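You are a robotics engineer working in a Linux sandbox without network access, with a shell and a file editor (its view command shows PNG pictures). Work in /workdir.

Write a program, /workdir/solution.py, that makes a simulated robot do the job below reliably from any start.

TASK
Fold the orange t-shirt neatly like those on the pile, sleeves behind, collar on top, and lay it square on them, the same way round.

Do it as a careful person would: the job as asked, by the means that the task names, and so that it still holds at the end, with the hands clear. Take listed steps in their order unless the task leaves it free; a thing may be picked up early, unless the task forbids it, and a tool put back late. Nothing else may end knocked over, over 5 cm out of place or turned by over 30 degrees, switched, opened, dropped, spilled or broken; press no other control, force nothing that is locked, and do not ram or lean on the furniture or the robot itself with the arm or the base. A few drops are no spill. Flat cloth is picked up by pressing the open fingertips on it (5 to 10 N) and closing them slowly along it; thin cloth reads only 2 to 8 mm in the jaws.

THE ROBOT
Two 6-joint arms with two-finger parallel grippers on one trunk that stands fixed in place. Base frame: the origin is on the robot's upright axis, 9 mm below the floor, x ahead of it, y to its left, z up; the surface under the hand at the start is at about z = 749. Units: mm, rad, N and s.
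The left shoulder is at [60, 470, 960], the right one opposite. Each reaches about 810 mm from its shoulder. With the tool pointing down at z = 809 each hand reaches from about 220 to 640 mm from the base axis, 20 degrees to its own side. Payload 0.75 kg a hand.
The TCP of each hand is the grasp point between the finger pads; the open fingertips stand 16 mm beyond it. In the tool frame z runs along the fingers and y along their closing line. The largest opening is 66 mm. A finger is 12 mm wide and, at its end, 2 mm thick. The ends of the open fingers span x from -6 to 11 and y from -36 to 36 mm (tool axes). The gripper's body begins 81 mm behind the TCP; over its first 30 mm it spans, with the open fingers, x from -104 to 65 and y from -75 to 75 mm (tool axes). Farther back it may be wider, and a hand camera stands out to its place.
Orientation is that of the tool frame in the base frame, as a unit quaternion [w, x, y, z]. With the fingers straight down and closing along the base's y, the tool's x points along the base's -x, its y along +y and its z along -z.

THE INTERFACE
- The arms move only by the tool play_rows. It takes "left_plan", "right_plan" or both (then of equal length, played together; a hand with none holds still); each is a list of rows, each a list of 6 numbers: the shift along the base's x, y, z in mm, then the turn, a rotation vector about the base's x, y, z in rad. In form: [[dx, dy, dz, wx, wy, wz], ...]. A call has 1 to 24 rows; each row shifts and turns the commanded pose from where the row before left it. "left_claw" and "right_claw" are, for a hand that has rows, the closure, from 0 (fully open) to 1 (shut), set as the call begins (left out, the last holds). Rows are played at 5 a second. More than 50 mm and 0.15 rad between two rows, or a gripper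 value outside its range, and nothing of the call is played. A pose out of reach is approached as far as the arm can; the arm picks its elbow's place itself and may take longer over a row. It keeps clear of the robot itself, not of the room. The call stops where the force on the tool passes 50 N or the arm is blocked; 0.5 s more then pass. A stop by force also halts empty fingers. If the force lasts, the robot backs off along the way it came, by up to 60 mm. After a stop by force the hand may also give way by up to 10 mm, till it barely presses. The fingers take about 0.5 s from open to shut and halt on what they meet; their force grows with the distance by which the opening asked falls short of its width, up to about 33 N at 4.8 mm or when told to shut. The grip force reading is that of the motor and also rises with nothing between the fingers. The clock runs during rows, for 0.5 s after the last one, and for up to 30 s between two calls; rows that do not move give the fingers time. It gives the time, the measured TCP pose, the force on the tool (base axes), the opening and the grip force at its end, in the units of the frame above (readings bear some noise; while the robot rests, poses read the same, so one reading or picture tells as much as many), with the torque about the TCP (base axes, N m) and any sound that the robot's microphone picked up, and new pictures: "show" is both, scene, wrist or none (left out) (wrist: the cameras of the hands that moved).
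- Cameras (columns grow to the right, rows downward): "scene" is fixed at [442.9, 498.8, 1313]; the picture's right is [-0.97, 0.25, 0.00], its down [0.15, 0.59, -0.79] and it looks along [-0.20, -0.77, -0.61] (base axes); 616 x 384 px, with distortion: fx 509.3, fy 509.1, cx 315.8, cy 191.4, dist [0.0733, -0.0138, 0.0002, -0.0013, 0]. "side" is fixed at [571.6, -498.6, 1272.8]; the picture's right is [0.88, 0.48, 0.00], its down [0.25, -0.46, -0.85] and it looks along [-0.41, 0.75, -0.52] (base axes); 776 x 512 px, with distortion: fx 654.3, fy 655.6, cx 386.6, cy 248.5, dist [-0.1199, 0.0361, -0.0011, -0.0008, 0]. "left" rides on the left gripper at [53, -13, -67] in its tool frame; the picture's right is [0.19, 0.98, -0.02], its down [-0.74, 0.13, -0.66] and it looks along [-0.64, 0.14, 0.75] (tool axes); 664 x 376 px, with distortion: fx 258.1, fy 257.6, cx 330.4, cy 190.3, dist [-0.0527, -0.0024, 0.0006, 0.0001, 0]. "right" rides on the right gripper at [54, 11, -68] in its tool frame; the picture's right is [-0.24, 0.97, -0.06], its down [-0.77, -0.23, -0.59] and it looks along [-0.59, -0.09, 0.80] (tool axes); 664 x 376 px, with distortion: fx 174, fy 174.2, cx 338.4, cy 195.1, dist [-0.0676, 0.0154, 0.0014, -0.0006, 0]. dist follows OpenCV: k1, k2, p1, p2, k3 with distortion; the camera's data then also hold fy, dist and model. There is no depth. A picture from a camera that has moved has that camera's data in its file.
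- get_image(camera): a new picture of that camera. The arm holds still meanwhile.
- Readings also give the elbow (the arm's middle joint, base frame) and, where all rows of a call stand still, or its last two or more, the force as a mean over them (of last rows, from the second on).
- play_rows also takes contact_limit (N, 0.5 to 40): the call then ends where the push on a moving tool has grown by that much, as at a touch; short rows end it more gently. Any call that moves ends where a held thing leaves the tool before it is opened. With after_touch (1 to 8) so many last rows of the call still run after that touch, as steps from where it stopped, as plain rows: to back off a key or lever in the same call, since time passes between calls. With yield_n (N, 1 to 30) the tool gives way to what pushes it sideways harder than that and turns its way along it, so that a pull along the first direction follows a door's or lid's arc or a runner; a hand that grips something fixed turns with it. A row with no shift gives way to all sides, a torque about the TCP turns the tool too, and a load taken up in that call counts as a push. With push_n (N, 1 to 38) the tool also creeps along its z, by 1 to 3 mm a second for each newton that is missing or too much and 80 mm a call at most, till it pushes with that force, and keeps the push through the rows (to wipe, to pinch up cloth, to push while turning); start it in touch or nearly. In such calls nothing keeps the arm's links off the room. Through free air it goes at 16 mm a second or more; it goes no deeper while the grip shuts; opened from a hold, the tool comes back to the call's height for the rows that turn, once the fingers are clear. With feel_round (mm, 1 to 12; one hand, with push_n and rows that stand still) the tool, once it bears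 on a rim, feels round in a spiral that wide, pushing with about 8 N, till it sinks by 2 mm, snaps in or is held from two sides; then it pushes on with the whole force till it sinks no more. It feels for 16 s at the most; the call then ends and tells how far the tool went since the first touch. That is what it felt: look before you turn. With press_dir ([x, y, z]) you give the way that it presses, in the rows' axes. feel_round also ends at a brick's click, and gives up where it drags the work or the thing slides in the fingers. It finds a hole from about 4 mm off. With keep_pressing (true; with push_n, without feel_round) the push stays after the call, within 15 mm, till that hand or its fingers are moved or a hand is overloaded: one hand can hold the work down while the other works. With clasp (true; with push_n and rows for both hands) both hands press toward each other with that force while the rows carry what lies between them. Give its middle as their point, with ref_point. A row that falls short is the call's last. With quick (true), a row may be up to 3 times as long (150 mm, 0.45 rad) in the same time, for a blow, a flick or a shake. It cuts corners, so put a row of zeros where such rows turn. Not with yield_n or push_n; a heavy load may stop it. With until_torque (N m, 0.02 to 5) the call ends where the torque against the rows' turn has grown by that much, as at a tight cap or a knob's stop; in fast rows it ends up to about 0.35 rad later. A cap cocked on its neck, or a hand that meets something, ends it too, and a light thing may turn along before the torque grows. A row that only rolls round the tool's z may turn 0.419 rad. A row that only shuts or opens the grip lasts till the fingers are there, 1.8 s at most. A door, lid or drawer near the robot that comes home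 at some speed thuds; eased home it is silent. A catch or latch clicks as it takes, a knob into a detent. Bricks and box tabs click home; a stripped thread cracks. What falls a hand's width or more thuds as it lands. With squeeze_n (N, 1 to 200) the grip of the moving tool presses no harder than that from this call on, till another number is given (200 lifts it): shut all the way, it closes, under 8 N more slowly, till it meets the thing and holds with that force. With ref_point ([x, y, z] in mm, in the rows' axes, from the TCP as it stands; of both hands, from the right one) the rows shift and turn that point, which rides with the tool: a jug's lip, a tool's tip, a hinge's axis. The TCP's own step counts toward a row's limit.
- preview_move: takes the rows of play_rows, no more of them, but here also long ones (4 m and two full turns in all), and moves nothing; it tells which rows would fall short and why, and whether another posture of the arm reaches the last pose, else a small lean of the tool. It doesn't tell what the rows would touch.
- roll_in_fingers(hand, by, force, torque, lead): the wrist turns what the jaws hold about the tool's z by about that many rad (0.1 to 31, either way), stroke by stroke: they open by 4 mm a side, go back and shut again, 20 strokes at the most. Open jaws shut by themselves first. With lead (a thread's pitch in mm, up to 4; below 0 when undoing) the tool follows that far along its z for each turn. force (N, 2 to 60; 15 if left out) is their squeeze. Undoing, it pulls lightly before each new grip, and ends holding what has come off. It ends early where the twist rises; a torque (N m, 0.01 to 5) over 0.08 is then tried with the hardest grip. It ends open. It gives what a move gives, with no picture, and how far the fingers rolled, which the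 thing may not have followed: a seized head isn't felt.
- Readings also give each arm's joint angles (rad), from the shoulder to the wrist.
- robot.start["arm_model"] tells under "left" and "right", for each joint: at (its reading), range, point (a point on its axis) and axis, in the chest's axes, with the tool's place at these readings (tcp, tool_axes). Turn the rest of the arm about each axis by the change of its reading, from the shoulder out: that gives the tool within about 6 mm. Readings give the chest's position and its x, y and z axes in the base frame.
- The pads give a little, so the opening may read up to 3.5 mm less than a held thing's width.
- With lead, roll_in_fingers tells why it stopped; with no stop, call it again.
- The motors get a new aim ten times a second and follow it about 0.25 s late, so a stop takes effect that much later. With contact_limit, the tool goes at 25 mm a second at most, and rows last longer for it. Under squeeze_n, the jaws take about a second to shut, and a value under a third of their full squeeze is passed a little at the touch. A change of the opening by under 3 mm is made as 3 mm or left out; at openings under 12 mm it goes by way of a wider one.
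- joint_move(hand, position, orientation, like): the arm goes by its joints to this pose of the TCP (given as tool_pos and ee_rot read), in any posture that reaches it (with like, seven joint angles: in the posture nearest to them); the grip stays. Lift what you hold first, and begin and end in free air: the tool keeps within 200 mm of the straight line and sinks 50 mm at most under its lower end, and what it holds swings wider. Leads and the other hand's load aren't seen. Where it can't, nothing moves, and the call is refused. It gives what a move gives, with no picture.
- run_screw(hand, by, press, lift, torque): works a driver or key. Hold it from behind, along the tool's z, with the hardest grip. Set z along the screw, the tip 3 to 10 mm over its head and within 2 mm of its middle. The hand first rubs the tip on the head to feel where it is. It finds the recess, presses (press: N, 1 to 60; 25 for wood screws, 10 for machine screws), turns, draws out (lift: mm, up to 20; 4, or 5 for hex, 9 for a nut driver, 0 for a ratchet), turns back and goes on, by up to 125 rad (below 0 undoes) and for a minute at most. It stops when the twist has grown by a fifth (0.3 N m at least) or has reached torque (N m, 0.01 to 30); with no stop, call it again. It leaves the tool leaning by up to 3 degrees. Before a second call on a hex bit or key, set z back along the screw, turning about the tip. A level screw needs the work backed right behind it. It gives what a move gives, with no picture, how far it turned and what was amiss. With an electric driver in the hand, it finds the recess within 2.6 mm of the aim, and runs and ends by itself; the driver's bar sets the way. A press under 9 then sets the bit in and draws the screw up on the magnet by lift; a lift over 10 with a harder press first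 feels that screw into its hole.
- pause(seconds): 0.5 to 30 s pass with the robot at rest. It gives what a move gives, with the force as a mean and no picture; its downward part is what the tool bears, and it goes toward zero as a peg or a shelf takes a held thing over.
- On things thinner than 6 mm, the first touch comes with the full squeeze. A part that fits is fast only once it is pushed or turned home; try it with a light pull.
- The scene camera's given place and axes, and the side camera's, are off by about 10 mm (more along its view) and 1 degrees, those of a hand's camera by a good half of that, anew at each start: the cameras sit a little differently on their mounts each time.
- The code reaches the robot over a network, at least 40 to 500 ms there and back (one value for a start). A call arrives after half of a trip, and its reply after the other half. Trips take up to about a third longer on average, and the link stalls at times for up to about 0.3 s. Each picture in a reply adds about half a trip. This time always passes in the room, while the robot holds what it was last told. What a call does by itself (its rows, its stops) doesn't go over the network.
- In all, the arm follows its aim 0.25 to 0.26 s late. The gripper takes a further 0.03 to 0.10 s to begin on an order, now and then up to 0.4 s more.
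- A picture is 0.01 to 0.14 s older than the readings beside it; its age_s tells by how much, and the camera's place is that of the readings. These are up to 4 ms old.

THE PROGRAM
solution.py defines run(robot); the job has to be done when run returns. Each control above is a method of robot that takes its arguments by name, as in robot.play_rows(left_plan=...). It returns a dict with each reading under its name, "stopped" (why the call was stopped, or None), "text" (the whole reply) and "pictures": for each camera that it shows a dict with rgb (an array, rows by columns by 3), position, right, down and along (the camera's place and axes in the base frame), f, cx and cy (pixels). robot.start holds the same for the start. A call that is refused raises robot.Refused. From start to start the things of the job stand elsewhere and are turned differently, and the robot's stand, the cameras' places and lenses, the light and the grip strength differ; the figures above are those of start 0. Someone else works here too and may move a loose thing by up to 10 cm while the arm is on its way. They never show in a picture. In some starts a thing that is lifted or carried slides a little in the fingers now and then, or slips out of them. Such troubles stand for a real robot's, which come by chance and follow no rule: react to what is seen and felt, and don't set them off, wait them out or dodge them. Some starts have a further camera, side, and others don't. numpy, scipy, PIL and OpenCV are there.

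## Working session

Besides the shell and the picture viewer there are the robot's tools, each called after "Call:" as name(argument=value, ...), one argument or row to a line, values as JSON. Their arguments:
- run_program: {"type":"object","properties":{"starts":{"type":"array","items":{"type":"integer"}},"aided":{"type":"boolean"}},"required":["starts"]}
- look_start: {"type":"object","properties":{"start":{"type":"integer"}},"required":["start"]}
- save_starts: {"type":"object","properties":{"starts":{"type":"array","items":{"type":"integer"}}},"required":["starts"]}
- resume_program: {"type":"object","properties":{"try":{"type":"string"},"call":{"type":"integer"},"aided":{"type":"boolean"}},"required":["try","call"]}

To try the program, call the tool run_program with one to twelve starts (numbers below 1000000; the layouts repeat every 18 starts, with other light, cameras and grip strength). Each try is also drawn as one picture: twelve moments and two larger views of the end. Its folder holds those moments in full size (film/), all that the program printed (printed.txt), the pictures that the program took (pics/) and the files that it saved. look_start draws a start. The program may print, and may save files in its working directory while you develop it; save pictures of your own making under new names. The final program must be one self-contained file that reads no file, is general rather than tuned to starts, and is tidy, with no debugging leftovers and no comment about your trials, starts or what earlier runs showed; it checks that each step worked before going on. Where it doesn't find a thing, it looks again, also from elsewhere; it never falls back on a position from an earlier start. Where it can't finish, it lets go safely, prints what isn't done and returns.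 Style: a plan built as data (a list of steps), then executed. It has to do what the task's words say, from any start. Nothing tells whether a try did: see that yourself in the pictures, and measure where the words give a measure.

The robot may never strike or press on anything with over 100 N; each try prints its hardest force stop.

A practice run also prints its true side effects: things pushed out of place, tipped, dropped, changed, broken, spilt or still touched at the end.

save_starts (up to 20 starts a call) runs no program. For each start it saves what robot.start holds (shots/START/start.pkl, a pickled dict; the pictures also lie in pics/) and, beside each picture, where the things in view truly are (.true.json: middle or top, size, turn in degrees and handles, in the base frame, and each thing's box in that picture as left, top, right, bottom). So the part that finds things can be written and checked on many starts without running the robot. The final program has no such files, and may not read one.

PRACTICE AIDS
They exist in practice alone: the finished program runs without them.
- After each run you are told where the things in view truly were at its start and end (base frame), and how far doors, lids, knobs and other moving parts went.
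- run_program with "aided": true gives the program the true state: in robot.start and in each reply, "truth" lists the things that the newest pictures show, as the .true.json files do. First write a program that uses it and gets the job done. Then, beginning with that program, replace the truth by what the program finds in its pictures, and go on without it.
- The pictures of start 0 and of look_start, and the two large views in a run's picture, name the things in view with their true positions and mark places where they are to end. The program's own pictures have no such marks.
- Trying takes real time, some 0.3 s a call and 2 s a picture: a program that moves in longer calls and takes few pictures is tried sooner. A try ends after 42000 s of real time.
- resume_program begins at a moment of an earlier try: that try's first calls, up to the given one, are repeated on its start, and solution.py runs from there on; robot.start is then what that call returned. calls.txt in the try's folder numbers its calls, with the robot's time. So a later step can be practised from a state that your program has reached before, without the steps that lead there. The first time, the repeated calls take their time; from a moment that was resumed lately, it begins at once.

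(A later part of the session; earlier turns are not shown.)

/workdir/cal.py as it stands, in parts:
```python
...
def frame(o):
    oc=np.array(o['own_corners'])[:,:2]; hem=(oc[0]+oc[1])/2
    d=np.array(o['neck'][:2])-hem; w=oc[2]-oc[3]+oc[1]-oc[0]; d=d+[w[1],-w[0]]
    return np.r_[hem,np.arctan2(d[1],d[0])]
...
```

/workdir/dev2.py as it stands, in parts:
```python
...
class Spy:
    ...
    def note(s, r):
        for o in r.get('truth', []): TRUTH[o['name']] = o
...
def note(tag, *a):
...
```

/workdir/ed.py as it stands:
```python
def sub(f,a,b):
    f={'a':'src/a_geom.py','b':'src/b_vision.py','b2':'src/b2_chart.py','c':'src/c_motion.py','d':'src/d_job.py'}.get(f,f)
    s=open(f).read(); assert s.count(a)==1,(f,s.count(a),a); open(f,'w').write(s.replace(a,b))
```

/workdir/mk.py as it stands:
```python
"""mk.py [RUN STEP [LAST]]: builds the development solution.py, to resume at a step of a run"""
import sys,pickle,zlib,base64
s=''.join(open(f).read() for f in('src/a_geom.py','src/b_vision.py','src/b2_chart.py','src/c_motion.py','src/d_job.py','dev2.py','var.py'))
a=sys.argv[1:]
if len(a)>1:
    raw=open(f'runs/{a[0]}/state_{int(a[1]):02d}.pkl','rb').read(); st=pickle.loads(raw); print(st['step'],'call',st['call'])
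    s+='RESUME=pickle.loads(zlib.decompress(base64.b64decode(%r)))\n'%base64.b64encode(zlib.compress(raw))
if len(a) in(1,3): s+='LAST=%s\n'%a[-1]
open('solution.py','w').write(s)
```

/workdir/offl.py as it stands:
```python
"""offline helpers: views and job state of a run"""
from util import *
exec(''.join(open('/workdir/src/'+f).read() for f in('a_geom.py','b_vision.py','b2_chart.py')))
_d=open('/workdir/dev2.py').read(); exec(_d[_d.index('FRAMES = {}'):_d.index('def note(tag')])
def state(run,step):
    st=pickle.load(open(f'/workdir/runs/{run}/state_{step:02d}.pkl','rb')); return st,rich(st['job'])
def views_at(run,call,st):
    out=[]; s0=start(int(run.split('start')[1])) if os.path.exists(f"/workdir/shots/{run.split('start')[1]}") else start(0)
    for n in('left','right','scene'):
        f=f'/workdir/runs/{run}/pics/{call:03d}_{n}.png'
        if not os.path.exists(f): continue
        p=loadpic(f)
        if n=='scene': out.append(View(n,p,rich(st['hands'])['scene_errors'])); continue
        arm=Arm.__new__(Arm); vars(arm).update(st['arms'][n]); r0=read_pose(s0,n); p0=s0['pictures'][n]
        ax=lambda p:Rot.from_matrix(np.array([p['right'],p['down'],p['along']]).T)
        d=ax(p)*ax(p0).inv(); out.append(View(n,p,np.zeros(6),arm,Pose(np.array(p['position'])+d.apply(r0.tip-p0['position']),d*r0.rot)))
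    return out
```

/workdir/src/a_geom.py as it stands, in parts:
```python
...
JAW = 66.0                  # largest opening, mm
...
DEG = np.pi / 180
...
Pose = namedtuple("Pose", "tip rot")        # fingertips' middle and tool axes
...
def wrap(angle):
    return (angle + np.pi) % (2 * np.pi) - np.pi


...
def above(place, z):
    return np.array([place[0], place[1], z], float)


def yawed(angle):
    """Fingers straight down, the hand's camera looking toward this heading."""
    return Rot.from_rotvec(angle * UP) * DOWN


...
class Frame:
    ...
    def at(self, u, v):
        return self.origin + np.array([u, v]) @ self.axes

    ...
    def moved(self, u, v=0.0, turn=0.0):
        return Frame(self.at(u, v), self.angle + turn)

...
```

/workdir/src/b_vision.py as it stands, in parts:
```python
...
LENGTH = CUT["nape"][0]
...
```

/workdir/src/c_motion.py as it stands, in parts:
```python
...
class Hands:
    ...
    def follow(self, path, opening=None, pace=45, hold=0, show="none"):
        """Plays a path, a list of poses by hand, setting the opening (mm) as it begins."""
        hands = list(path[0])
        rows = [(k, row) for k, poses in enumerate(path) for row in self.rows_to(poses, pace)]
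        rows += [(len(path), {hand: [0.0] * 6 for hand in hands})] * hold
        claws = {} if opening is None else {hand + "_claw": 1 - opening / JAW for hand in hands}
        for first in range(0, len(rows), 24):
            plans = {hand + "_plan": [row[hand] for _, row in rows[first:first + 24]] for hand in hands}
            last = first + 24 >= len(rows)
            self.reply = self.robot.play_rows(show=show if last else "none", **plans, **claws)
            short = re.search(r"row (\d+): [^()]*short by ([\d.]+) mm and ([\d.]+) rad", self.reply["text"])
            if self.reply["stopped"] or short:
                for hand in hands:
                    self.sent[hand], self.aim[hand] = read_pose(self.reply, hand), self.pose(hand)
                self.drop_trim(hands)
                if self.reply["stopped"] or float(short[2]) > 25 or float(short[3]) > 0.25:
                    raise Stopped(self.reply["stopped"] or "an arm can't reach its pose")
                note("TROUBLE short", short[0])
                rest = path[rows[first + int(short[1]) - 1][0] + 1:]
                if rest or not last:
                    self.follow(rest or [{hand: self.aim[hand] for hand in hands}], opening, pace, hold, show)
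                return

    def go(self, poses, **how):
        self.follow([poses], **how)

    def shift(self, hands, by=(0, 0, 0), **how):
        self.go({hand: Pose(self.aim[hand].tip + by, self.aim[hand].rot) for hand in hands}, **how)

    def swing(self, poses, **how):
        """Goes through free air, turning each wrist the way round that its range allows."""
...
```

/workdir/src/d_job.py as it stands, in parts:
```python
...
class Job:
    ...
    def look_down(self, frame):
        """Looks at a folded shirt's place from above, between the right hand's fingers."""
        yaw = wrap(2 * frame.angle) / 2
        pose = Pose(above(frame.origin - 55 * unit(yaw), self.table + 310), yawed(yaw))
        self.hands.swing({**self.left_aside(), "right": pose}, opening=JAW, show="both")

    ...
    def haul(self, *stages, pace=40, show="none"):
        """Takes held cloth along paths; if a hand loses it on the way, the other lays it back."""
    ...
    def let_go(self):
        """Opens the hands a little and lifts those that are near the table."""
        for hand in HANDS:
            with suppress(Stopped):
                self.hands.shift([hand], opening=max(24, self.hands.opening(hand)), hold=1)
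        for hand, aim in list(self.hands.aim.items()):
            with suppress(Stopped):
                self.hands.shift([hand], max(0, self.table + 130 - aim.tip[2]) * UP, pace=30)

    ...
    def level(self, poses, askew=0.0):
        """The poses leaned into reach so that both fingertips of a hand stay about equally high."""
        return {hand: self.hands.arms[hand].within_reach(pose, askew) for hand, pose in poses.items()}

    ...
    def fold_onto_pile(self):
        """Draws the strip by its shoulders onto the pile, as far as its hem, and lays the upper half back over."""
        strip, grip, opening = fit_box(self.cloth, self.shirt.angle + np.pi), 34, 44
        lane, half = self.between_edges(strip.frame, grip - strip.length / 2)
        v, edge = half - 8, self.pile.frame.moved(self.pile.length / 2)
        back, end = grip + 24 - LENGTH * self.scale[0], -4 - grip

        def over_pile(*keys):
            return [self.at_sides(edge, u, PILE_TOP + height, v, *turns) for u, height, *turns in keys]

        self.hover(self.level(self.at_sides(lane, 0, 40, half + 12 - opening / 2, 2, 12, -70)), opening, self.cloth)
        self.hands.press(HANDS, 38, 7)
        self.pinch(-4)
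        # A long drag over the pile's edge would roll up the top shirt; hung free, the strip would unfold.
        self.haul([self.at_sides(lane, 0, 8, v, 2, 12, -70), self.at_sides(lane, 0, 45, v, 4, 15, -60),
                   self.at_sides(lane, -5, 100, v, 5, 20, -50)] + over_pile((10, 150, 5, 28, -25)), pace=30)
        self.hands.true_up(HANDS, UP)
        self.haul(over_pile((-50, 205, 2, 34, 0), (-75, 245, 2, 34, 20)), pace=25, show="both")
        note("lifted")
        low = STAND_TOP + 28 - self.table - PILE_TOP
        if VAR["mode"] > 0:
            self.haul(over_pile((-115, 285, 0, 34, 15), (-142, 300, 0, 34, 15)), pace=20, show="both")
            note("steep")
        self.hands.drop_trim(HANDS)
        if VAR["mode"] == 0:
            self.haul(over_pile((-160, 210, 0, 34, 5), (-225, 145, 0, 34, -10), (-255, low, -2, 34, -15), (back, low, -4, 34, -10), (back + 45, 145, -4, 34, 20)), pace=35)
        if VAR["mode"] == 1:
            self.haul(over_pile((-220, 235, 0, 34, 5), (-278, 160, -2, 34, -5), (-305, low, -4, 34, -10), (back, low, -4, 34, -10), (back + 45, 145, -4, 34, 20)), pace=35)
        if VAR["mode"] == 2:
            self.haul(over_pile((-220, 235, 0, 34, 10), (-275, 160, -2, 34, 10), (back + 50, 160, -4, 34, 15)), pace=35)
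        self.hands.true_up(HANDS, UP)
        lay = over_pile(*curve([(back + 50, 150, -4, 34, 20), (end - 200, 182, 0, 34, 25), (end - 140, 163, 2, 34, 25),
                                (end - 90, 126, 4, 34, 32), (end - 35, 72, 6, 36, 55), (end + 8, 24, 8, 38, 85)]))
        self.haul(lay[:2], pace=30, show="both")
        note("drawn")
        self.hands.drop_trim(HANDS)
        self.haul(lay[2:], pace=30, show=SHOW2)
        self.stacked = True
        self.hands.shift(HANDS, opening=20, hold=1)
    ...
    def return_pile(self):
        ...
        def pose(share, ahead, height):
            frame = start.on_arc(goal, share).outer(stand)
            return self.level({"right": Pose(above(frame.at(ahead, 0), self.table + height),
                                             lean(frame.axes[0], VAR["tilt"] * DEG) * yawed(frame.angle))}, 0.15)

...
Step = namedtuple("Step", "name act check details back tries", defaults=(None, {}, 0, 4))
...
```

```bash
cd /workdir && cat src/a_geom.py src/b_vision.py
```

```text
"""Folds the orange t-shirt like those on the pile and lays it square on them."""
import re
from collections import Counter, namedtuple
from contextlib import suppress

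import cv2
import numpy as np
from scipy import ndimage
from scipy.interpolate import PchipInterpolator
from scipy.optimize import least_squares
from scipy.spatial.transform import Rotation as Rot

HANDS = ("left", "right")
CAMERAS = ("left", "right", "scene")
SIDE = {"left": 1, "right": -1}
TIP = 16.0                  # fingertips beyond the TCP, mm
JAW = 66.0                  # largest opening, mm
NEAREST = 276.0             # least x at which a hand on the table clears the robot's stand, mm
STAND_TOP = 833.0           # height of that stand, mm
DEG = np.pi / 180
UP = np.array([0.0, 0.0, 1.0])
DOWN = Rot.from_matrix(np.diag([-1.0, 1.0, -1.0]))

Pose = namedtuple("Pose", "tip rot")        # fingertips' middle and tool axes


class Failed(Exception):
    """A step did not work."""


# ---------------------------------------------------------------- geometry

def unit(angle):
    return np.array([np.cos(angle), np.sin(angle)])


def wrap(angle):
    return (angle + np.pi) % (2 * np.pi) - np.pi


def heading(v):
    return np.arctan2(v[1], v[0])


def normed(v):
    return v / (np.linalg.norm(v) + 1e-9)


def above(place, z):
    return np.array([place[0], place[1], z], float)


def yawed(angle):
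    """Fingers straight down, the hand's camera looking toward this heading."""
    return Rot.from_rotvec(angle * UP) * DOWN


def lean(direction, angle):
    """The turn that swings downward fingers toward a level direction."""
    return Rot.from_rotvec(angle * normed(np.array([direction[1], -direction[0], 0.0])))


class Frame:
    """A frame in the table's plane: u runs along its heading, v to the left of it."""

    def __init__(self, origin, angle):
        self.origin, self.angle = np.array(origin, float), angle
        self.axes = np.array([unit(angle), unit(angle + np.pi / 2)])

    def at(self, u, v):
        return self.origin + np.array([u, v]) @ self.axes

    def local(self, points):
        return (np.asarray(points) - self.origin) @ self.axes.T

    def moved(self, u, v=0.0, turn=0.0):
        return Frame(self.at(u, v), self.angle + turn)

    def toward(self, other, share):
        return Frame(self.origin + share * (other.origin - self.origin),
                     self.angle + share * wrap(other.angle - self.angle))

    def on_arc(self, other, share):
        turn, chord = wrap(other.angle - self.angle), other.origin - self.origin
        way = share * np.linalg.norm(chord) * unit(heading(chord) + (share - 1) * turn / 2)
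        return Frame(self.origin + way, self.angle + share * turn)

    def inner(self, other):
        """Another frame in this one's axes."""
        return Frame(self.local(other.origin), wrap(other.angle - self.angle))

    def outer(self, inner):
        return self.moved(*inner.origin, inner.angle)

    def near(self, other, mm, degrees):
        return (np.linalg.norm(other.origin - self.origin) < mm
                and abs(wrap(other.angle - self.angle)) < degrees * DEG)


def curve(keys):
    """Key rows, from the first on, with a smoothly fitting row between each two."""
    return PchipInterpolator(np.arange(len(keys)), np.array(keys, float))(np.arange(1, 2 * len(keys) - 1) / 2)


def outline_distance(polygon, points):
    """Signed distance of points from a clockwise polygon, positive outside."""
    edge = np.roll(polygon, -1, 0) - polygon
    rel = points[:, None] - polygon
    along = np.clip((rel * edge).sum(2) / (edge * edge).sum(1), 0, 1)
    gap = rel - along[..., None] * edge
    k = (gap * gap).sum(2).argmin(1)
    gap, edge = gap[np.arange(len(points)), k], edge[k]
    return np.linalg.norm(gap, axis=1) * np.sign(edge[:, 0] * gap[:, 1] - edge[:, 1] * gap[:, 0])


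# ---------------------------------------------------------------- arms

class Arm:
    """One arm's reach, and how far its readings and its camera are off."""

    # Joint zeros (deg), sag at shoulder and wrist (deg), shift of the tool (mm),
    # shift (mm) and turn (deg) of the camera on its bracket.
    SPREAD = np.array([0.7, 0.7, 0.7, 2.5, 2.5, 2.5, 0.4, 0.4, 4, 4, 4, 6, 6, 8, 0.35, 0.35, 0.35])

    def __init__(self, start, hand):
        model = start["arm_model"][hand]
        joints = np.array(model["point"]) + start["chest position"]
        self.shoulder = joints[1]
        self.upper = np.linalg.norm(joints[3] - joints[1])
        self.fore = np.linalg.norm(joints[5] - joints[3])
        self.hand = np.linalg.norm(np.array(model["tcp"]) - model["point"][5]) + TIP
        self.home = self.joint_effects(read_pose(start, hand))
        self.errors = np.zeros(len(self.SPREAD))

    def wrist(self, pose):
        """The wrist's place, from the shoulder."""
        return pose.tip - self.hand * pose.rot.apply(UP) - self.shoulder

    def upper_arm_slope(self, wrist):
        span = np.linalg.norm(wrist)
        cosine = (self.upper ** 2 + span ** 2 - self.fore ** 2) / (2 * self.upper * span)
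        return np.arcsin(wrist[2] / span) + np.arccos(np.clip(cosine, -1, 1))

    def reaches(self, pose):
        wrist = self.wrist(pose)
        return (np.linalg.norm(wrist) < 0.95 * (self.upper + self.fore)
                and self.upper_arm_slope(wrist) > 11 * DEG)

    def within_reach(self, pose, askew=1.0):
        """The pose, leaned outward no more than the reach needs; the less askew, the more about the closing line."""
        if self.reaches(pose):
            return pose
        fingers, away = pose.rot.apply(UP), pose.tip - self.shoulder
        farthest = lean(away, np.interp(away[2], (-180, -80), (43, 75)) * DEG).apply(-UP)
        axis, closing = normed(np.cross(fingers, farthest)), pose.rot.apply([0, 1, 0])
        axis = normed(askew * axis + (1 - askew) * (closing @ axis) * closing)
        for angle in np.linspace(0, np.arccos(min(1, fingers @ farthest)), 40):
            leaned = Pose(pose.tip, Rot.from_rotvec(angle * axis) * pose.rot)
            if self.reaches(leaned):
                break
        return leaned

    def nearest_on_table(self, place):
        """The place nearest to this one at which the fingers can press on the table."""
        way = np.maximum(place, (NEAREST, -np.inf)) - self.shoulder[:2]
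        return self.shoulder[:2] + min(1, 685 / np.linalg.norm(way)) * way

    def spell(self, pose):
        """A pose as place, lean and heading, the heading within half a turn of the arm's."""
        fingers = pose.rot.apply(UP)
        tilt = lean(fingers, np.arccos(np.clip(-fingers[2], -1, 1)))
        azimuth = heading(self.wrist(pose))
        yaw = heading((tilt.inv() * pose.rot).apply([-1, 0, 0]))
        return np.r_[pose.tip, tilt.as_rotvec(), azimuth + wrap(yaw - azimuth)]

    def joint_effects(self, pose):
        """The tool's turn and shift for a degree of each joint zero and of each sag."""
        wrist, tool = self.wrist(pose), pose.rot.apply(UP)
        out, slope = normed(wrist * [1, 1, 0]), self.upper_arm_slope(wrist)
        elbow = self.upper * (np.cos(slope) * out + np.sin(slope) * UP)
        fore, pitch = normed(wrist - elbow), np.cross(UP, out)
        axes = np.array([UP, pitch, pitch, fore, normed(np.cross(fore, tool)), tool,
                         pitch * (wrist @ out - 450) / 400, np.cross(UP, tool)])
        pivots = np.array([0 * UP, 0 * UP, elbow, wrist, wrist, wrist, 0 * UP, wrist])
        return axes * DEG, np.cross(axes, pose.tip - self.shoulder - pivots) * DEG

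    def offset(self, effects):
        """The turn and the shift that lead from the read pose to the true one."""
        joints = self.errors[:8] + [0, 0, 0, 0, 0, 0, 0.6, 0.7]
        return (Rot.from_rotvec(joints @ effects[0]),
                joints @ (effects[1] - self.home[1]) + self.errors[8:11])

    def true_pose(self, read):
        turn, shift = self.offset(self.joint_effects(read))
        return Pose(read.tip + shift, turn * read.rot)

    def as_read(self, true):
        turn, shift = self.offset(self.joint_effects(true))
        return Pose(true.tip - shift, turn.inv() * true.rot)


def read_pose(reply, hand):
    w, x, y, z = reply[hand + "_ee_rot"]
    rot = Rot.from_quat([x, y, z, w])
    return Pose(np.array(reply[hand + "_tool_pos"]) + TIP * rot.apply(UP), rot)


# ---------------------------------------------------------------- pictures

def disc(size):
    return cv2.getStructuringElement(cv2.MORPH_ELLIPSE, (size, size))


def orange_mask(rgb):
    r, g, b = cv2.split(cv2.GaussianBlur(rgb.astype(np.float32), (0, 0), 1.0))
    warm, red = (r - b) / (r + b + 16), (r - g) / (r + g + 16)
    hue = (g - b) / np.maximum(r - b, 1)
    core = (warm > 0.36) & (red > 0.14) & (hue > 0.2) & (r > 50)
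    if core.sum() < 100:
        return core
    mask = (warm > 0.62 * np.percentile(warm[core], 70)) & (red > 0.08) & (hue > 0.1)
    return ndimage.binary_opening(mask, np.ones((3, 3)))


def packet_mask(rgb):
    """The folded orange shirt, with the print on its front and without slivers of wooden floor."""
    mask = ndimage.binary_fill_holes(ndimage.binary_closing(orange_mask(rgb), disc(5)))
    mask = ndimage.binary_opening(mask, disc(13)).astype(np.uint8)
    for contour in cv2.findContours(mask, cv2.RETR_EXTERNAL, cv2.CHAIN_APPROX_SIMPLE)[0]:
        cv2.fillConvexPoly(mask, cv2.convexHull(contour), 1)
    return mask > 0


def tints(rgb):
    """The colour channels as shares of the pale table's."""
    rgb = cv2.GaussianBlur(rgb.astype(np.float32), (0, 0), 1.0)
    pixels = rgb[::4, ::4].reshape(-1, 3)
    paleness = pixels.min(1)
    return cv2.split(rgb / (1 + np.median(pixels[paleness >= np.percentile(paleness, 85)], axis=0)))


def pile_mask(rgb):
    r, g, b = tints(rgb)
    cool = np.maximum(g, b)
    return ((cool - r) / (cool + r + 0.08) > 0.13) & (b > 1.15 * r)


def dark_mask(rgb):
    """The robot's own parts with the gleams on them, and shadows too deep to see into."""
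    dark = (np.max(tints(rgb), axis=0) < 0.3).astype(np.uint8)
    dark = cv2.morphologyEx(dark, cv2.MORPH_CLOSE, disc(45))
    return ndimage.binary_dilation(dark, iterations=2)


class View:
    """One picture, with what is needed to lay its pixels out on a level plane."""

    def __init__(self, name, picture, errors, arm=None, read=None):
        self.name, self.picture, self.rgb = name, picture, picture["rgb"]
        self.arm, self.read = arm, read
        self.place = np.array(picture["position"], float)
        self.axes = np.array([picture["right"], picture["down"], picture["along"]], float)
        self.effects = arm.joint_effects(read) if arm else None
        self.errors = errors        # this picture's own shift (mm) and turn (deg)

    def camera(self):
        """The camera's corrected place and axes."""
        place, turn = self.place + self.errors[:3], Rot.from_rotvec(self.errors[3:] * DEG)
        if self.arm:
            tool_turn, shift = self.arm.offset(self.effects)
            bracket = self.read.rot.apply(self.arm.errors[11:].reshape(2, 3))
            place = self.read.tip + shift + tool_turn.apply(place + bracket[0] - self.read.tip)
            turn = turn * tool_turn * Rot.from_rotvec(bracket[1] * DEG)
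        return place, turn.apply(self.axes)

    def distort(self, x, y):
        """Pixels of rays (x, y, 1), and the lens' stretch there."""
        p = self.picture
        k1, k2, p1, p2, k3 = p.get("dist", np.zeros(5))
        r2 = x * x + y * y
        gain = 1 + r2 * (k1 + r2 * (k2 + r2 * k3))
        col = p["cx"] + p["f"] * (x * gain + 2 * p1 * x * y + p2 * (r2 + 2 * x * x))
        row = p["cy"] + p.get("fy", p["f"]) * (y * gain + 2 * p2 * x * y + p1 * (r2 + 2 * y * y))
        return np.stack([col, row], -1), 1 + r2 * (3 * k1 + r2 * (5 * k2 + 7 * r2 * k3))

    def rays(self, pixels):
        """Rays through pixels in the camera's axes, without those beyond the lens' range."""
        ray = np.zeros((len(pixels), 2))
        for _ in range(40):
            seen, stretch = self.distort(*ray.T)
            ray += (pixels - seen) / (self.picture["f"] * np.maximum(stretch, 1)[:, None])
            ray = np.clip(ray, -5, 5)
        return np.c_[ray, np.ones(len(ray))][np.linalg.norm(pixels - seen, axis=1) < 0.3]

    def on_plane(self, rays, z):
        """Where rays meet the plane at height z, and how far from the camera that is."""
        place, axes = self.camera()
        way = rays @ axes
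        way = way * ((z - place[2]) / np.minimum(way[:, 2], -1e-3))[:, None]
        return place[:2] + way[:, :2], np.linalg.norm(way, axis=1)

    def pixels(self, points):
        """The pixels of points, and which of them the picture covers."""
        place, axes = self.camera()
        x, y, depth = np.moveaxis((points - place) @ axes.T, -1, 0)
        x, y = x / np.maximum(depth, 1), y / np.maximum(depth, 1)
        pixels, stretch = self.distort(x, y)
        inside = ((pixels > 1) & (pixels < np.array(self.rgb.shape[1::-1]) - 2)).all(-1)
        return pixels, inside & (depth > 1) & (stretch > 0.2) & (x * x + y * y < 6)

    def from_above(self, image, places, z, unseen):
        """An image's values at places on the plane at height z."""
        pixels, covered = self.pixels(np.dstack([places, np.full(places.shape[:2], z)]))
        return np.where(covered, cv2.remap(image, pixels.astype(np.float32), None, cv2.INTER_NEAREST), unseen)

    def blobs_near(self, mask, z, centre, radius):
        """The parts of a mask that lie near a place on the plane."""
        labels, count = ndimage.label(mask)
        kept = np.zeros_like(mask)
        for label in np.flatnonzero(np.bincount(labels.ravel())[1:] > 150) + 1:
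            rays = self.rays(np.argwhere(labels == label)[::25, ::-1])
            places = self.on_plane(rays, z)[0]
            if len(rays) and np.median(np.linalg.norm(places - centre, axis=1)) < radius:
                kept |= labels == label
        return kept

    def edge_rays(self, mask, every=3):
        """Rays through the mask's outline where it borders on the pale table."""
        contours = cv2.findContours(mask.astype(np.uint8), cv2.RETR_EXTERNAL, cv2.CHAIN_APPROX_NONE)[0]
        contours = [c[:, 0].astype(float) for c in contours if len(c) > 40]
        if not contours:
            return np.zeros((0, 3))
        points, tangents = (np.vstack([ndimage.gaussian_filter1d(c, width, 0, order, mode="wrap")
                                       for c in contours])[::every] for width, order in ((1, 0), (2.5, 1)))
        normals = tangents[:, ::-1] * [-1, 1] / (np.linalg.norm(tangents, axis=1)[:, None] + 1e-9)
        steps = np.arange(-4, 5.1, 0.5)
        across = (points[:, None] + steps[:, None] * normals[:, None]).astype(np.float32)
        colours = cv2.remap(cv2.GaussianBlur(self.rgb.astype(np.float32), (0, 0), 0.7),
                            across, None, cv2.INTER_LINEAR)
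        inner, outer = colours[:, :2].mean(1), colours[:, -2:].mean(1)
        pale = (outer > inner * [0.5, 0.9, 1.4] + [0, 0, 6]).all(1)
        rise = (colours[..., 2] - inner[:, 2:]) / np.maximum(outer - inner, 1)[:, 2:]
        shift = steps[-1] + 0.25 - 0.5 * np.clip((rise - 0.2) / 0.4, 0, 1).sum(1)
        rays = self.rays((points + shift[:, None] * normals)[pale])
        return rays[rays @ self.axes[:, 2] < -0.3 * np.linalg.norm(rays, axis=1)]


# ---------------------------------------------------------------- the flat shirt

# Half the cut of a t-shirt as (u from the hem, v from the middle), mm; it is scaled to what is seen.
CUT = {"hem": (0, 166.5), "armpit": (261, 164.4), "cuff": (246, 206.5), "sleeve": (346, 252.5),
       "shoulder": (407.5, 135), "yoke": (433.5, 63.5), "collar": (444, 50.5), "nape": (434, 28)}
LENGTH = CUT["nape"][0]


def shirt_outline(scale):
    half = np.array(list(CUT.values())) * scale
    return np.vstack([half, half[::-1] * [1, -1]])


def place_shirt(points, scale, guesses, fold=1000.0):
    """Matches edge points with a shirt whose side beyond v = fold is folded in.

    Gives its frame, where that fold lies at the hem and at the nape, and the mean miss in mm."""
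    points, outline = points[::max(1, len(points) // 250)], shirt_outline(scale)

    def misses(x):
        local = Frame(x[:2], x[2] * DEG).local(points)
        beyond_fold = local[:, 1] - np.interp(local[:, 0], (0, LENGTH), x[3:])
        return np.r_[np.maximum(outline_distance(outline, local), beyond_fold), 0.02 * (x[3:] - fold)]

    best = min((least_squares(misses, np.r_[guess.origin, guess.angle / DEG, fold, fold], loss="soft_l1",
                              f_scale=4, max_nfev=60) for guess in guesses), key=lambda fit: fit.cost)
    return Frame(best.x[:2], wrap(best.x[2] * DEG)), best.x[3:], np.abs(best.fun).mean()


def calibrate(arms, sightings, frame, z):
    """Fits the shirt's place, height and size together with the arms' and cameras' errors.

    sightings pairs each view with the rays through the flat shirt's outline in it."""
    shirt = np.zeros(6)
    start = np.r_[frame.origin, frame.angle, z, 1, 1]
    everything = range(len(sightings))
    blocks = [(shirt, np.array([50, 50, 0.2, 30, 0.03, 0.02]), everything)]
    blocks += [(arm.errors, Arm.SPREAD, [k for k in everything if sightings[k][0].arm is arm])
               for arm in arms]
    blocks += [(view.errors, np.repeat([0.5, 0.1] if view.arm else [10, 0.8], 3), [k])
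               for k, (view, _) in enumerate(sightings)]
    unknowns = [(values, i, spread[i], seen_in) for values, spread, seen_in in blocks
                for i in range(len(values))]
    first = np.cumsum([0] + [len(rays) for _, rays in sightings])

    def current():
        x, y, angle, height, size, breadth = start + shirt
        return Frame((x, y), angle), height, size * np.array([1, breadth])

    def misses(k):
        place, height, scale = current()
        points, distance = sightings[k][0].on_plane(sightings[k][1], height)
        return outline_distance(shirt_outline(scale), place.local(points)) * 300 / distance

    for tolerance in (30, 20, 12, 8, 5, 3, 2, 2):
        miss = np.concatenate([misses(k) for k in everything])
        slopes = np.zeros((len(miss), len(unknowns)))
        for column, (values, i, spread, seen_in) in enumerate(unknowns):
            values[i] += 1e-3 * spread
            for k in seen_in:
                rows = slice(first[k], first[k + 1])
                slopes[rows, column] = (misses(k) - miss[rows]) / 1e-3
            values[i] -= 1e-3 * spread
        weighted = slopes.T / (1.5 * (tolerance ** 2 + miss ** 2))
        prior = np.array([values[i] / spread for values, i, spread, _ in unknowns])
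        step = np.linalg.solve(weighted @ slopes + np.eye(len(unknowns)), weighted @ miss + prior)
        for (values, i, spread, _), change in zip(unknowns, step):
            values[i] -= change * spread
    return (*current(), [np.median(np.abs(misses(k))) for k in everything])
```

```bash
cd /workdir && cat src/b2_chart.py; cat t_end.py; cat stk.py; ./rs 042 'stacked|returned|TROUBLE' 140; head -3 runs/042_start6/printed.txt
```

```text
# ---------------------------------------------------------------- things on the table

CELL = 2.0                  # mm
GRID = np.stack(np.meshgrid(np.arange(120, 900, CELL), np.arange(-760, 560, CELL), indexing="ij"), -1)

Patch = namedtuple("Patch", "cells edge middle colour heights")
Box = namedtuple("Box", "frame length width")       # the frame lies in its middle


def chart(views, colour, heights):
    """For each cell of GRID: 1 where all views allow the colour at these heights, else 0; NaN if unseen."""
    shares, blurs = [], []
    for view in views:
        kinds = np.where(ndimage.binary_fill_holes(colour(view.rgb)), 2, dark_mask(view.rgb)).astype(np.uint8)
        seen = np.min([view.from_above(kinds, GRID, z, 1) for z in heights], axis=0)
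        cloth, known = (cv2.GaussianBlur(cells.astype(float), (0, 0), 1.5) for cells in (seen == 2, seen != 1))
        place = view.camera()[0]
        drop = place[2] - heights[0]
        shares.append(np.where(known > 0.6, cloth / (known + 1e-9), np.nan))
        blurs.append(np.where(known > 0.6, drop + ((GRID - place[:2]) ** 2).sum(2) / drop, np.inf))
    return np.fmin.reduce(np.where(blurs <= 1.8 * np.min(blurs, axis=0), shares, np.nan))


def large_parts(cells):
    labels = ndimage.label(cells)[0]
    return [labels == 1 + k for k in np.flatnonzero(np.bincount(labels.ravel())[1:] * CELL ** 2 > 90 ** 2)]


def bare_table(shares):
    """The cells of a chart that lack its colour, but for prints and seams on the cloth."""
    return sum(large_parts(ndimage.binary_opening(shares <= 0.5, iterations=3)), np.zeros(shares.shape)) > 0


def find_patches(views, colour, heights):
    """The garments of one colour that the views show."""
    shares = chart(views, colour, heights)
    table, patches = bare_table(shares), []
    cloth = ndimage.binary_fill_holes(ndimage.binary_closing(shares > 0.5, iterations=5)) & ~table
    for cells in large_parts(ndimage.binary_opening(cloth, iterations=2)):
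        rim = (cells & ndimage.binary_dilation(table)) | (table & ndimage.binary_dilation(cells))
        if rim.sum() > 150:
            patches.append(Patch(cells, GRID[rim], GRID[cells].mean(0), colour, heights))
    return patches


def has_moved(patch, views):
    """Whether the table now shows well inside a patch, and its cloth well outside."""
    shares, away = chart(views, patch.colour, patch.heights), ndimage.distance_transform_edt(~patch.cells) * CELL
    bared = bare_table(shares) & ndimage.binary_erosion(patch.cells, iterations=6)
    covered = (shares > 0.5) & (away > 12) & (away < 100)
    note("moved?", bared.sum() / patch.cells.sum() * 100, covered.sum() / patch.cells.sum() * 100)
    return min(bared.sum(), covered.sum()) > 0.025 * patch.cells.sum()


def fit_box(patch, toward):
    """The rectangle along a patch's edge, headed as nearly this way as its sides allow."""
    middle, size, angle = cv2.minAreaRect(GRID[patch.cells].astype(np.float32))
    quarters = round(wrap(toward - angle * DEG) / (np.pi / 2))
    first = np.r_[middle, angle + 90 * quarters, np.roll(size, quarters)]

    def misses(x):
        beyond = np.abs(Frame(x[:2], x[2] * DEG).local(patch.edge)) - x[3:] / 2
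        return np.r_[beyond.max(1), 0.1 * (x - first)]

    x = least_squares(misses, first, loss="soft_l1", f_scale=2).x
    return Box(Frame(x[:2], wrap(x[2] * DEG)), x[3], x[4])


def misfit(box, other):
    """The most by which a box differs from another, in size or in the place of an edge's middle."""
    shift, growth = other.frame.local(box.frame.origin), np.array([box.length - other.length, box.width - other.width])
    return max(*np.abs(growth), *(np.abs(shift) + np.abs(growth) / 2))


def pushing_stand(box, goal):
    """Where two fingers stand, in a box's axes and facing it, whose push takes it along an arc into goal."""
    step = box.frame.inner(goal)
    lever = (box.length ** 2 + box.width ** 2) / 14 * step.angle / (1 + np.linalg.norm(step.origin))
    thrust = Frame((0, 0), heading(step.origin) - step.angle / 2).moved(0, -np.clip(lever, -55, 55))
    rays = unit(np.arange(360) * DEG).T
    rim = rays / np.linalg.norm(2 * rays / (box.length, box.width), 8, axis=1)[:, None]
    along, across = thrust.local(rim).T
    near = np.linalg.norm(rim - rim[np.argmin(np.where(along < 0, np.abs(across), np.inf))], axis=1) < JAW / 2
    right, left = rim[near][np.argsort(across[near])[[0, -1]]]
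    return Frame((left + right) / 2, heading(left - right) - np.pi / 2)


def side_edges(patch, frame, u):
    """How far a patch reaches to the left (1) and to the right (-1) of a frame's axis, at u."""
    along, across = frame.local(GRID[patch.cells]).T
    cuts = [across[np.abs(along - at) < CELL] for at in u + np.arange(-8, 9, 4)]
    if not all(map(len, cuts)):
        raise Failed("there is no cloth where it is to be gripped")
    return {side: np.median([np.max(side * cut) for cut in cuts]) for side in (1, -1)}


def collar_marks(view, box, z):
    """How much seam shows in the middle of a folded shirt's front end, and of its rear end."""
    u, v = np.meshgrid(np.arange(-80, -10, 1.5) + box.length / 2, np.arange(-60, 61, 1.5), indexing="ij")
    grey = np.log(8 + cv2.GaussianBlur(view.rgb.astype(np.float32).mean(2), (0, 0), 0.7))
    grey[~ndimage.binary_fill_holes(pile_mask(view.rgb))] = np.nan
    marks = []
    for end in (1, -1):
        top = view.from_above(grey, box.frame.origin + np.stack([end * u, v], -1) @ box.frame.axes, z, np.nan)
        marks.append(np.nanmean(np.abs(ndimage.gaussian_laplace(top, 2.5))[4:-4, 4:-4]))
    return marks


from offl import *
import sys
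for d in sorted(glob.glob(f'runs/{sys.argv[1]}_*'),key=lambda d:int(d.split('start')[1].split('_')[0])):
    try: pics,T,z=pickle.load(open(f'{d}/look_{sys.argv[2]}.pkl','rb'))
    except Exception: continue
    o=T['orange t-shirt']; B=np.array(T['folded blue kids t-shirt']['corners'])[:,:2]; st,job=state(d[5:],9)
    f0=job['home'] if sys.argv[2][:2]=='10' else job['pile'].frame; B=B[np.argsort(f0.local(B)[:,0])]
    F=Frame(B.mean(0),heading(B[2:].mean(0)-B[:2].mean(0))); f=lambda p:F.local(np.array(p)[...,:2]).round().astype(int).tolist()
    print(d.split('start')[1],('hem %s neck %s O %s B %s teal %s top %.0f'%(f(o['own_corners'][:2]),f(o['neck']),sorted(f(o['corners'])),sorted(f(B))[::3],f(T['folded teal kids t-shirt']['centre']),o['top_z']-z)).replace(', ',',').replace('],[',' '))
"""stk.py RUN tags: scene crop and top view of looks"""
from offl import *
import sys
cols=[]
for d in sorted(glob.glob(f'runs/{sys.argv[1]}_*'),key=lambda d:int(d.split('start')[1].split('_')[0])):
    if len(sys.argv)>3 and d.split('start')[1] not in sys.argv[3].split(','): continue
    col=[]
    for t in sys.argv[2].split(','):
        tag,c=t.split(':'); H=240 if c!='s' else 170
        try: pics,T,z=pickle.load(open(f'{d}/look_{tag}.pkl','rb'))
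        except Exception: col.append(np.zeros((H,230,3),'u1')); continue
        b=np.array(T['folded blue kids t-shirt']['centre']); V=View('',pics[{'l':'left','r':'right','s':'scene'}[c]],np.zeros(6))
        if c=='s':
            (cx,cy),_=V.pixels(b+[0,0,15]); k=np.linalg.norm(V.place-b)/509/1.4
            im=cv2.warpAffine(V.rgb,np.array([[k,0,115-k*cx],[0,k,85-k*cy]]),(230,H),flags=cv2.INTER_CUBIC)
        else:
            x,y=np.meshgrid(b[0]-(np.arange(H)-120)*1.35,b[1]-(np.arange(230)-115)*1.35,indexing='ij')
            im=cv2.remap(V.rgb,V.pixels(np.dstack([x,y,x*0+z+(55 if tag[0] in '91' else 30)]))[0].astype('f4'),None,cv2.INTER_CUBIC)
        im=im[...,::-1].copy(); cv2.putText(im,d.split('start')[1]+':'+tag,(3,14),0,0.45,(255,0,0),1); col.append(im)
    cols.append(np.vstack(col))
cv2.imwrite('v/m.png',np.hstack(cols))
0 stacked (339,-100 36° 211x181) [-8.2 3.2] 0.0 11 @70|returned (372,-447 -23° 205x175) [8.6 -2.7] 6.6 @75
3 stacked (337,-92 37° 211x183) [-8.6 9.5] 0.1 16 @73|returned (390,-162 39° 212x176) [-36 156] 18 @78|T check @78|returned (482,-287 25° 21
6 stacked (349,-94 36° 206x181) [-0.6 2.2] 0.9 11 @67|T the cloth was moved @68
19 stacked (352,-86 34° 211x176) [-1.4 5.6] -0.9 8.4 @74|returned (331,-387 24° 208x175) [10 -0.3] 2.9 @79
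23 stacked (345,-100 35° 214x181) [-8.6 7.1] -0.3 12 @74|returned (352,-354 11° 215x179) [9.1 0.1] 6.4 @79
25 stacked (360,-100 37° 217x189) [-3.9 5.5] -0.7 17 @77|returned (361,-395 16° 217x189) [10 8. ] 5.1 @82
26 T the fingers closed on nothing @40|T check @45|stacked (339,-105 33° 211x187) [-8.4 5. ] -1.6 17 @103|returned (406,-197 36° 209x181) [-
27 stacked (333,-92 36° 211x188) [-9.1 11] -1.3 21 @69|T the cloth was moved @70|returned (332,-92 35° 210x187) [-269 154] 51 @75|T check @7
28 stacked (331,-85 35° 213x190) [-4.1 11 ] -1.8 20 @73|returned (389,-196 37° 213x183) [-40 216] 22 @78|T check @78|returned (479,-387 16° 
31 stacked (346,-96 36° 212x197) [-3.1 2. ] 0.4 22 @72|returned (402,-277 1.2° 210x192) [2.1 3.1] 1.5 @77
34 stacked (334,-107 35° 210x195) [-5.8 4.4] -1.0 23 @77|returned (383,-505 -9.1° 209x187) [7.7 15] 4.4 @82
35 stacked (346,-94 32° 214x179) [-10 9.3] -1.4 16 @73|returned (327,-420 -3.2° 213x175) [18 -2.5] 5.0 @78
Could not slide the pile back to its place: -0.0015151515151514694 is not a number from 0 to 1.
Traceback (most recent call last):
  File "solution.py", line 1061, in attempt
```

```bash
cd /workdir && python stk.py 042 9stacked:s,9stacked:r,10returned:s,10returned:r 0,19,25,28,34,6,26,31
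```

```text
(no output)
```

View /workdir/v/m.png

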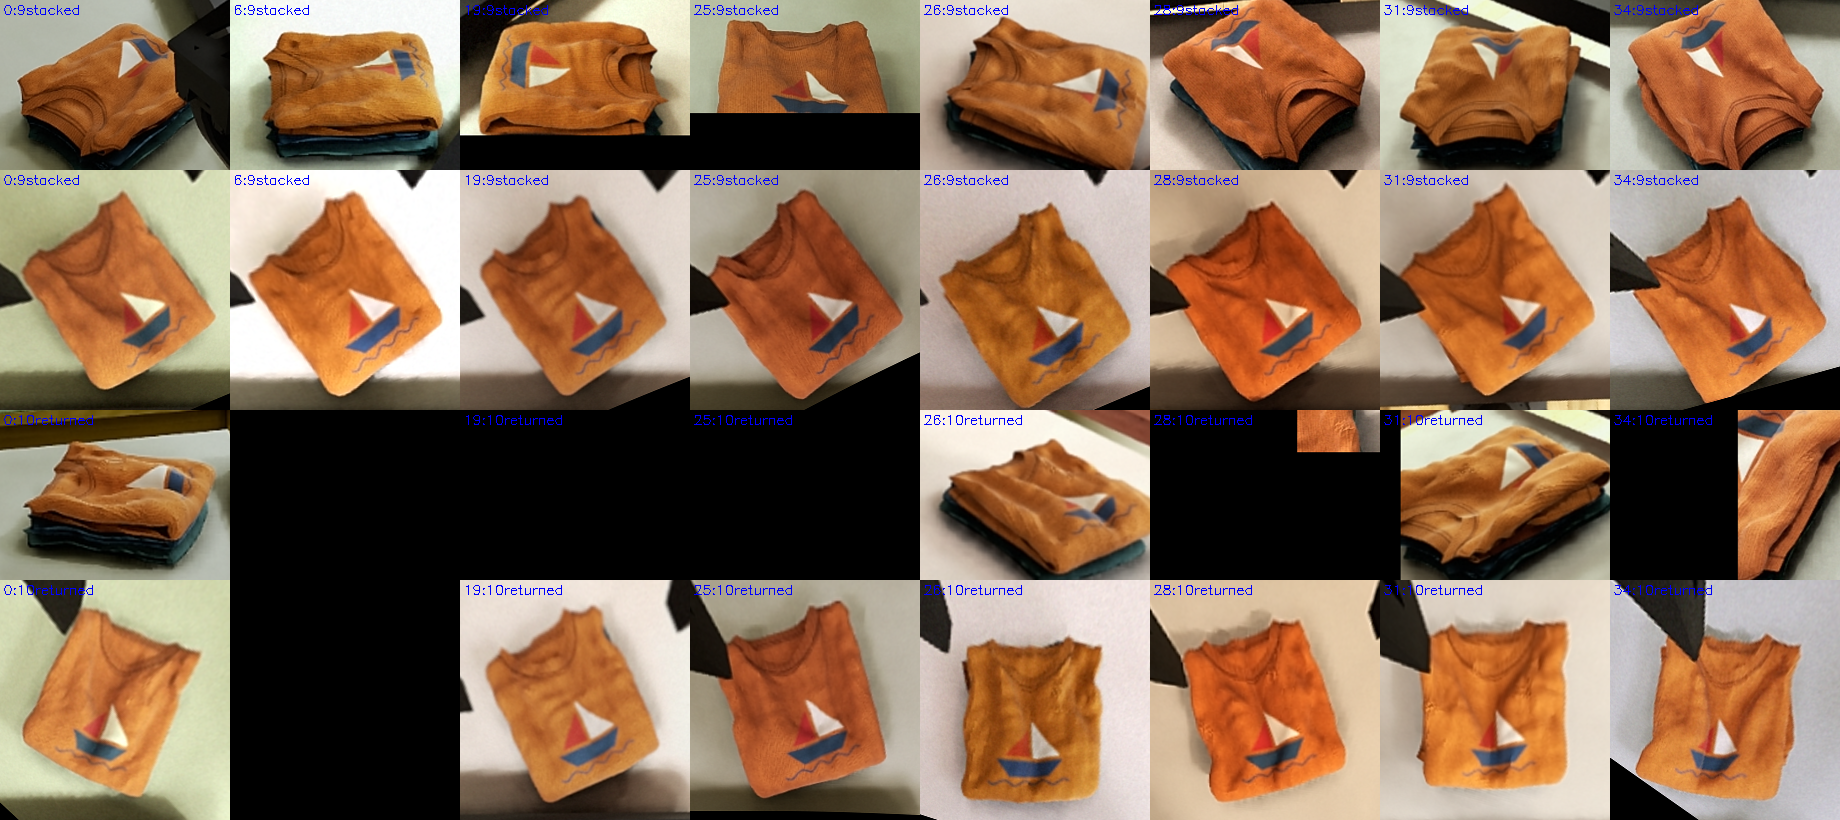

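```bash
cd /workdir && grep -A3 '# returned' runs/042_start0/log.txt | cut -c1-900; grep -A3 '# pile' runs/042_start0/log.txt | head -4 | cut -c1-700; grep -A1 '# strip' runs/042_start0/log.txt | tail -2 | cut -c1-700; ls runs/042_start0 | head -50; cat exp.py var_base.py
```

```text
# returned Box(372,-447 -23.5° 205x175) [ 8.6 -2.7] 6.6 @75 t177
   TRUE orange t-shi {centre: [358,-449,800],corners: [[424,-567,821],[488,-423,810],[313,-334,793],[236,-495,796]],top_z: 825,own_corners: [[441,-483,801],[435,-504,804],[339,-520,797],[342,-353,802]],lies_open: 0.27,neck: [461,-495,791]}
   TRUE folded blue  {centre: [374,-458,777],corners: [[414,-577,769],[489,-411,770],[302,-350,782],[244,-476,780]],top_z: 790}
   TRUE folded teal  {centre: [377,-454,758],corners: [[418,-575,766],[509,-443,765],[304,-342,762],[243,-468,761]],top_z: 769}
# pile Box(365,-440 -30.1° 210x175) 5.7 2.2 @9 t25
   TRUE orange t-shi {centre: [426,54,751],corners: [[197,-117,751],[545,-196,752],[535,309,752],[191,216,751]],top_z: 758,own_corners: [[197,-117,751],[191,216,751],[535,309,752],[545,-196,752]],lies_open: 1,neck: [628,58,751]}
   TRUE folded blue  {centre: [365,-447,779],corners: [[394,-573,785],[488,-412,786],[301,-331,782],[230,-451,781]],top_z: 790}
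   TRUE folded teal  {centre: [362,-439,759],corners: [[385,-565,766],[487,-410,766],[304,-320,762],[228,-437,761]],top_z: 769}
# strip Box(630,113 -143.6° 410x154) [np.float64(152.0), np.float64(151.0), np.float64(147.0), np.float64(154.0), np.float64(162.0)] @50 t113
   TRUE orange t-shi {centre: [627,111,756],corners: [[513,-72,757],[848,165,759],[771,305,756],[426,64,753]],top_z: 779,own_corners: [[801,236,765],[807,221,767],[516,86,765],[578,16,772]],lies_open: 0.48,neck: [468,-7,751]}
calls.txt
film
film.png
log.txt
look_0cal.pkl
look_10returned.pkl
look_1pile.pkl
look_2shirt.pkl
look_3shirt.pkl
look_4shirt.pkl
look_5strip.pkl
look_6strip.pkl
look_7strip.pkl
look_8fetched.pkl
look_8pile.pkl
look_9drawn.pkl
look_9lifted.pkl
look_9stacked.pkl
pics
printed.txt
solution.py
state_00.pkl
state_01.pkl
state_02.pkl
state_03.pkl
state_04.pkl
state_05.pkl
state_06.pkl
state_07.pkl
state_08.pkl
state_09.pkl
state_10.pkl
def exp_fold(self):
    strip, grip, opening = fit_box(self.cloth, self.shirt.angle + np.pi), 34, 44
    lane, half = self.between_edges(strip.frame, grip - strip.length / 2)
    v, edge = half - 8, self.pile.frame.moved(self.pile.length / 2)
    ahead = edge.local(lane.origin)[0]
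    self.hover(self.level(self.at_sides(lane, 0, 40, half + 12 - opening / 2, 2, 12, -70)), opening, self.cloth)
    self.hands.press(HANDS, 38, 7)
    self.pinch(-4)
    P=lambda keys:[self.at_sides(edge, u, PILE_TOP + height, v, *rest) for u, height, *rest in keys]
    def tell():
        b=TRUTH['folded blue kids t-shirt']; o=TRUTH['orange t-shirt']; C=np.array(o['own_corners'][:2])
        log('#blue u',edge.local((self.hands.pose('left').tip+self.hands.pose('right').tip)[:2]/2).round(),'top',b['top_z']-self.table,'mid',edge.local(b['centre'][:2]),b['centre'][2]-self.table,'front',edge.local(np.array(b['corners'])[:,:2])[:,0].max(),'hem',edge.local(C[:,:2]).mean(0).round(),sorted(edge.local(np.array(o['corners'])[:,:2]).round().tolist())[2:])
    tell()
    lift = [self.at_sides(lane, 0, 8, v, 2, 12, -70), self.at_sides(lane, 0, 45, v, 4, 15, -60),
            self.at_sides(lane.toward(edge.moved(ahead), 0.5), -5, PILE_TOP + 58, v, 5, 20, -50)]
    self.haul(lift, pace=30)
    for k in KEYS:
        self.haul(P(k), pace=PACE, show="scene"); tell()
    raise SystemExit
Job.fold_onto_pile=exp_fold
_r=run
def run(robot):
    try: _r(robot)
    except SystemExit: pass
def variant(k):
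    L=[0,16,3,1,6,5,7,8,9,10,13,17]
    k=L.index(k) if k in L else k
    return dict(mode=k%3,tilt=[12,6][k%2])
```

```bash
cd /workdir && cat ed.py && python - <<'E'
from ed import sub
sub('c','{hand + "_claw": 1 - opening / JAW for hand in hands}','{hand + "_claw": max(0, 1 - opening / JAW) for hand in hands}')
sub('d','''            with suppress(Stopped):
                self.hands.shift([hand], opening''','''            with suppress(Stopped, self.hands.robot.Refused):
                self.hands.shift([hand], opening''')
sub('d','''            with suppress(Stopped):
                self.hands.shift([hand], max(0''','''            with suppress(Stopped, self.hands.robot.Refused):
                self.hands.shift([hand], max(0''')
sub('d','''        if VAR["mode"] > 0:
            self.haul(over_pile((-115, 285, 0, 34, 15), (-142, 300, 0, 34, 15)), pace=20, show="both")
            note("steep")
''','')
sub('d','''        if VAR["mode"] == 0:
            self.haul(over_pile((-160, 210, 0, 34, 5), (-225, 145, 0, 34, -10), (-255, low, -2, 34, -15), (back, low, -4, 34, -10), (back + 45, 145, -4, 34, 20)), pace=35)
        if VAR["mode"] == 1:
            self.haul(over_pile((-220, 235, 0, 34, 5), (-278, 160, -2, 34, -5), (-305, low, -4, 34, -10), (back, low, -4, 34, -10), (back + 45, 145, -4, 34, 20)), pace=35)
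        if VAR["mode"] == 2:
            self.haul(over_pile((-220, 235, 0, 34, 10), (-275, 160, -2, 34, 10), (back + 50, 160, -4, 34, 15)), pace=35)
''','''        self.haul(over_pile((-160, 210, 0, 34, 5), (-225, 145, 0, 34, -10), (-255, low, -2, 34, -15),
                            (back, low, -4, 34, -10), (back + 45, 145, -4, 34, 20)), pace=35)
''')
sub('d','VAR["tilt"] * DEG','12 * DEG')
sub('d','self.pile.frame.moved(self.pile.length / 2)\n','self.pile.frame.moved(self.pile.length / 2, -4)\n')
sub('d','grip + 24 - LENGTH','grip + 26 - LENGTH')
E
cat > var.py <<'E'
def variant(k):
    return dict(pat=k%2)
def pat(self):
    f=self.pile.frame; yaw=wrap(2*f.angle)/2
    def pose(u,v,h): return self.level({"right":Pose(above(f.at(u,v),self.table+h),yawed(yaw))})
    for tag,spots in (('pat1',[(-88,-22),(-88,22)]),('pat2',[(-30,40),(-30,-40),(40,-40),(40,40)])):
        self.hands.swing(pose(*spots[0],120),opening=JAW)
        for u,v in spots:
            self.hands.follow([pose(u,v,110),pose(u,v,42)],pace=20,hold=2); self.hands.go(pose(u,v,115))
        self.look_down(f); note(tag)
_mp=make_plan; _plan0=_plan
def _plan(): return _plan0()+[Step('pat',pat)]
E
python mk.py && python mock2.py 0 2>&1 | tail -5; ls runs/042_start0/pics | tail -5
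```

```text
def sub(f,a,b):
    f={'a':'src/a_geom.py','b':'src/b_vision.py','b2':'src/b2_chart.py','c':'src/c_motion.py','d':'src/d_job.py'}.get(f,f)
    s=open(f).read(); assert s.count(a)==1,(f,s.count(a),a); open(f,'w').write(s.replace(a,b))
   RISK right [548. -59. 738.] [  11.   52. -166.] True 18.1
   RISK right [548. -59. 775.] [  13.   55. -154.] True 18.2
# STEP slide the pile back to its place @74 t138
# STEP pat @79 t153
The orange shirt lies folded on the pile.
085_left.png
085_right.json
085_right.png
085_scene.json
085_scene.png
```

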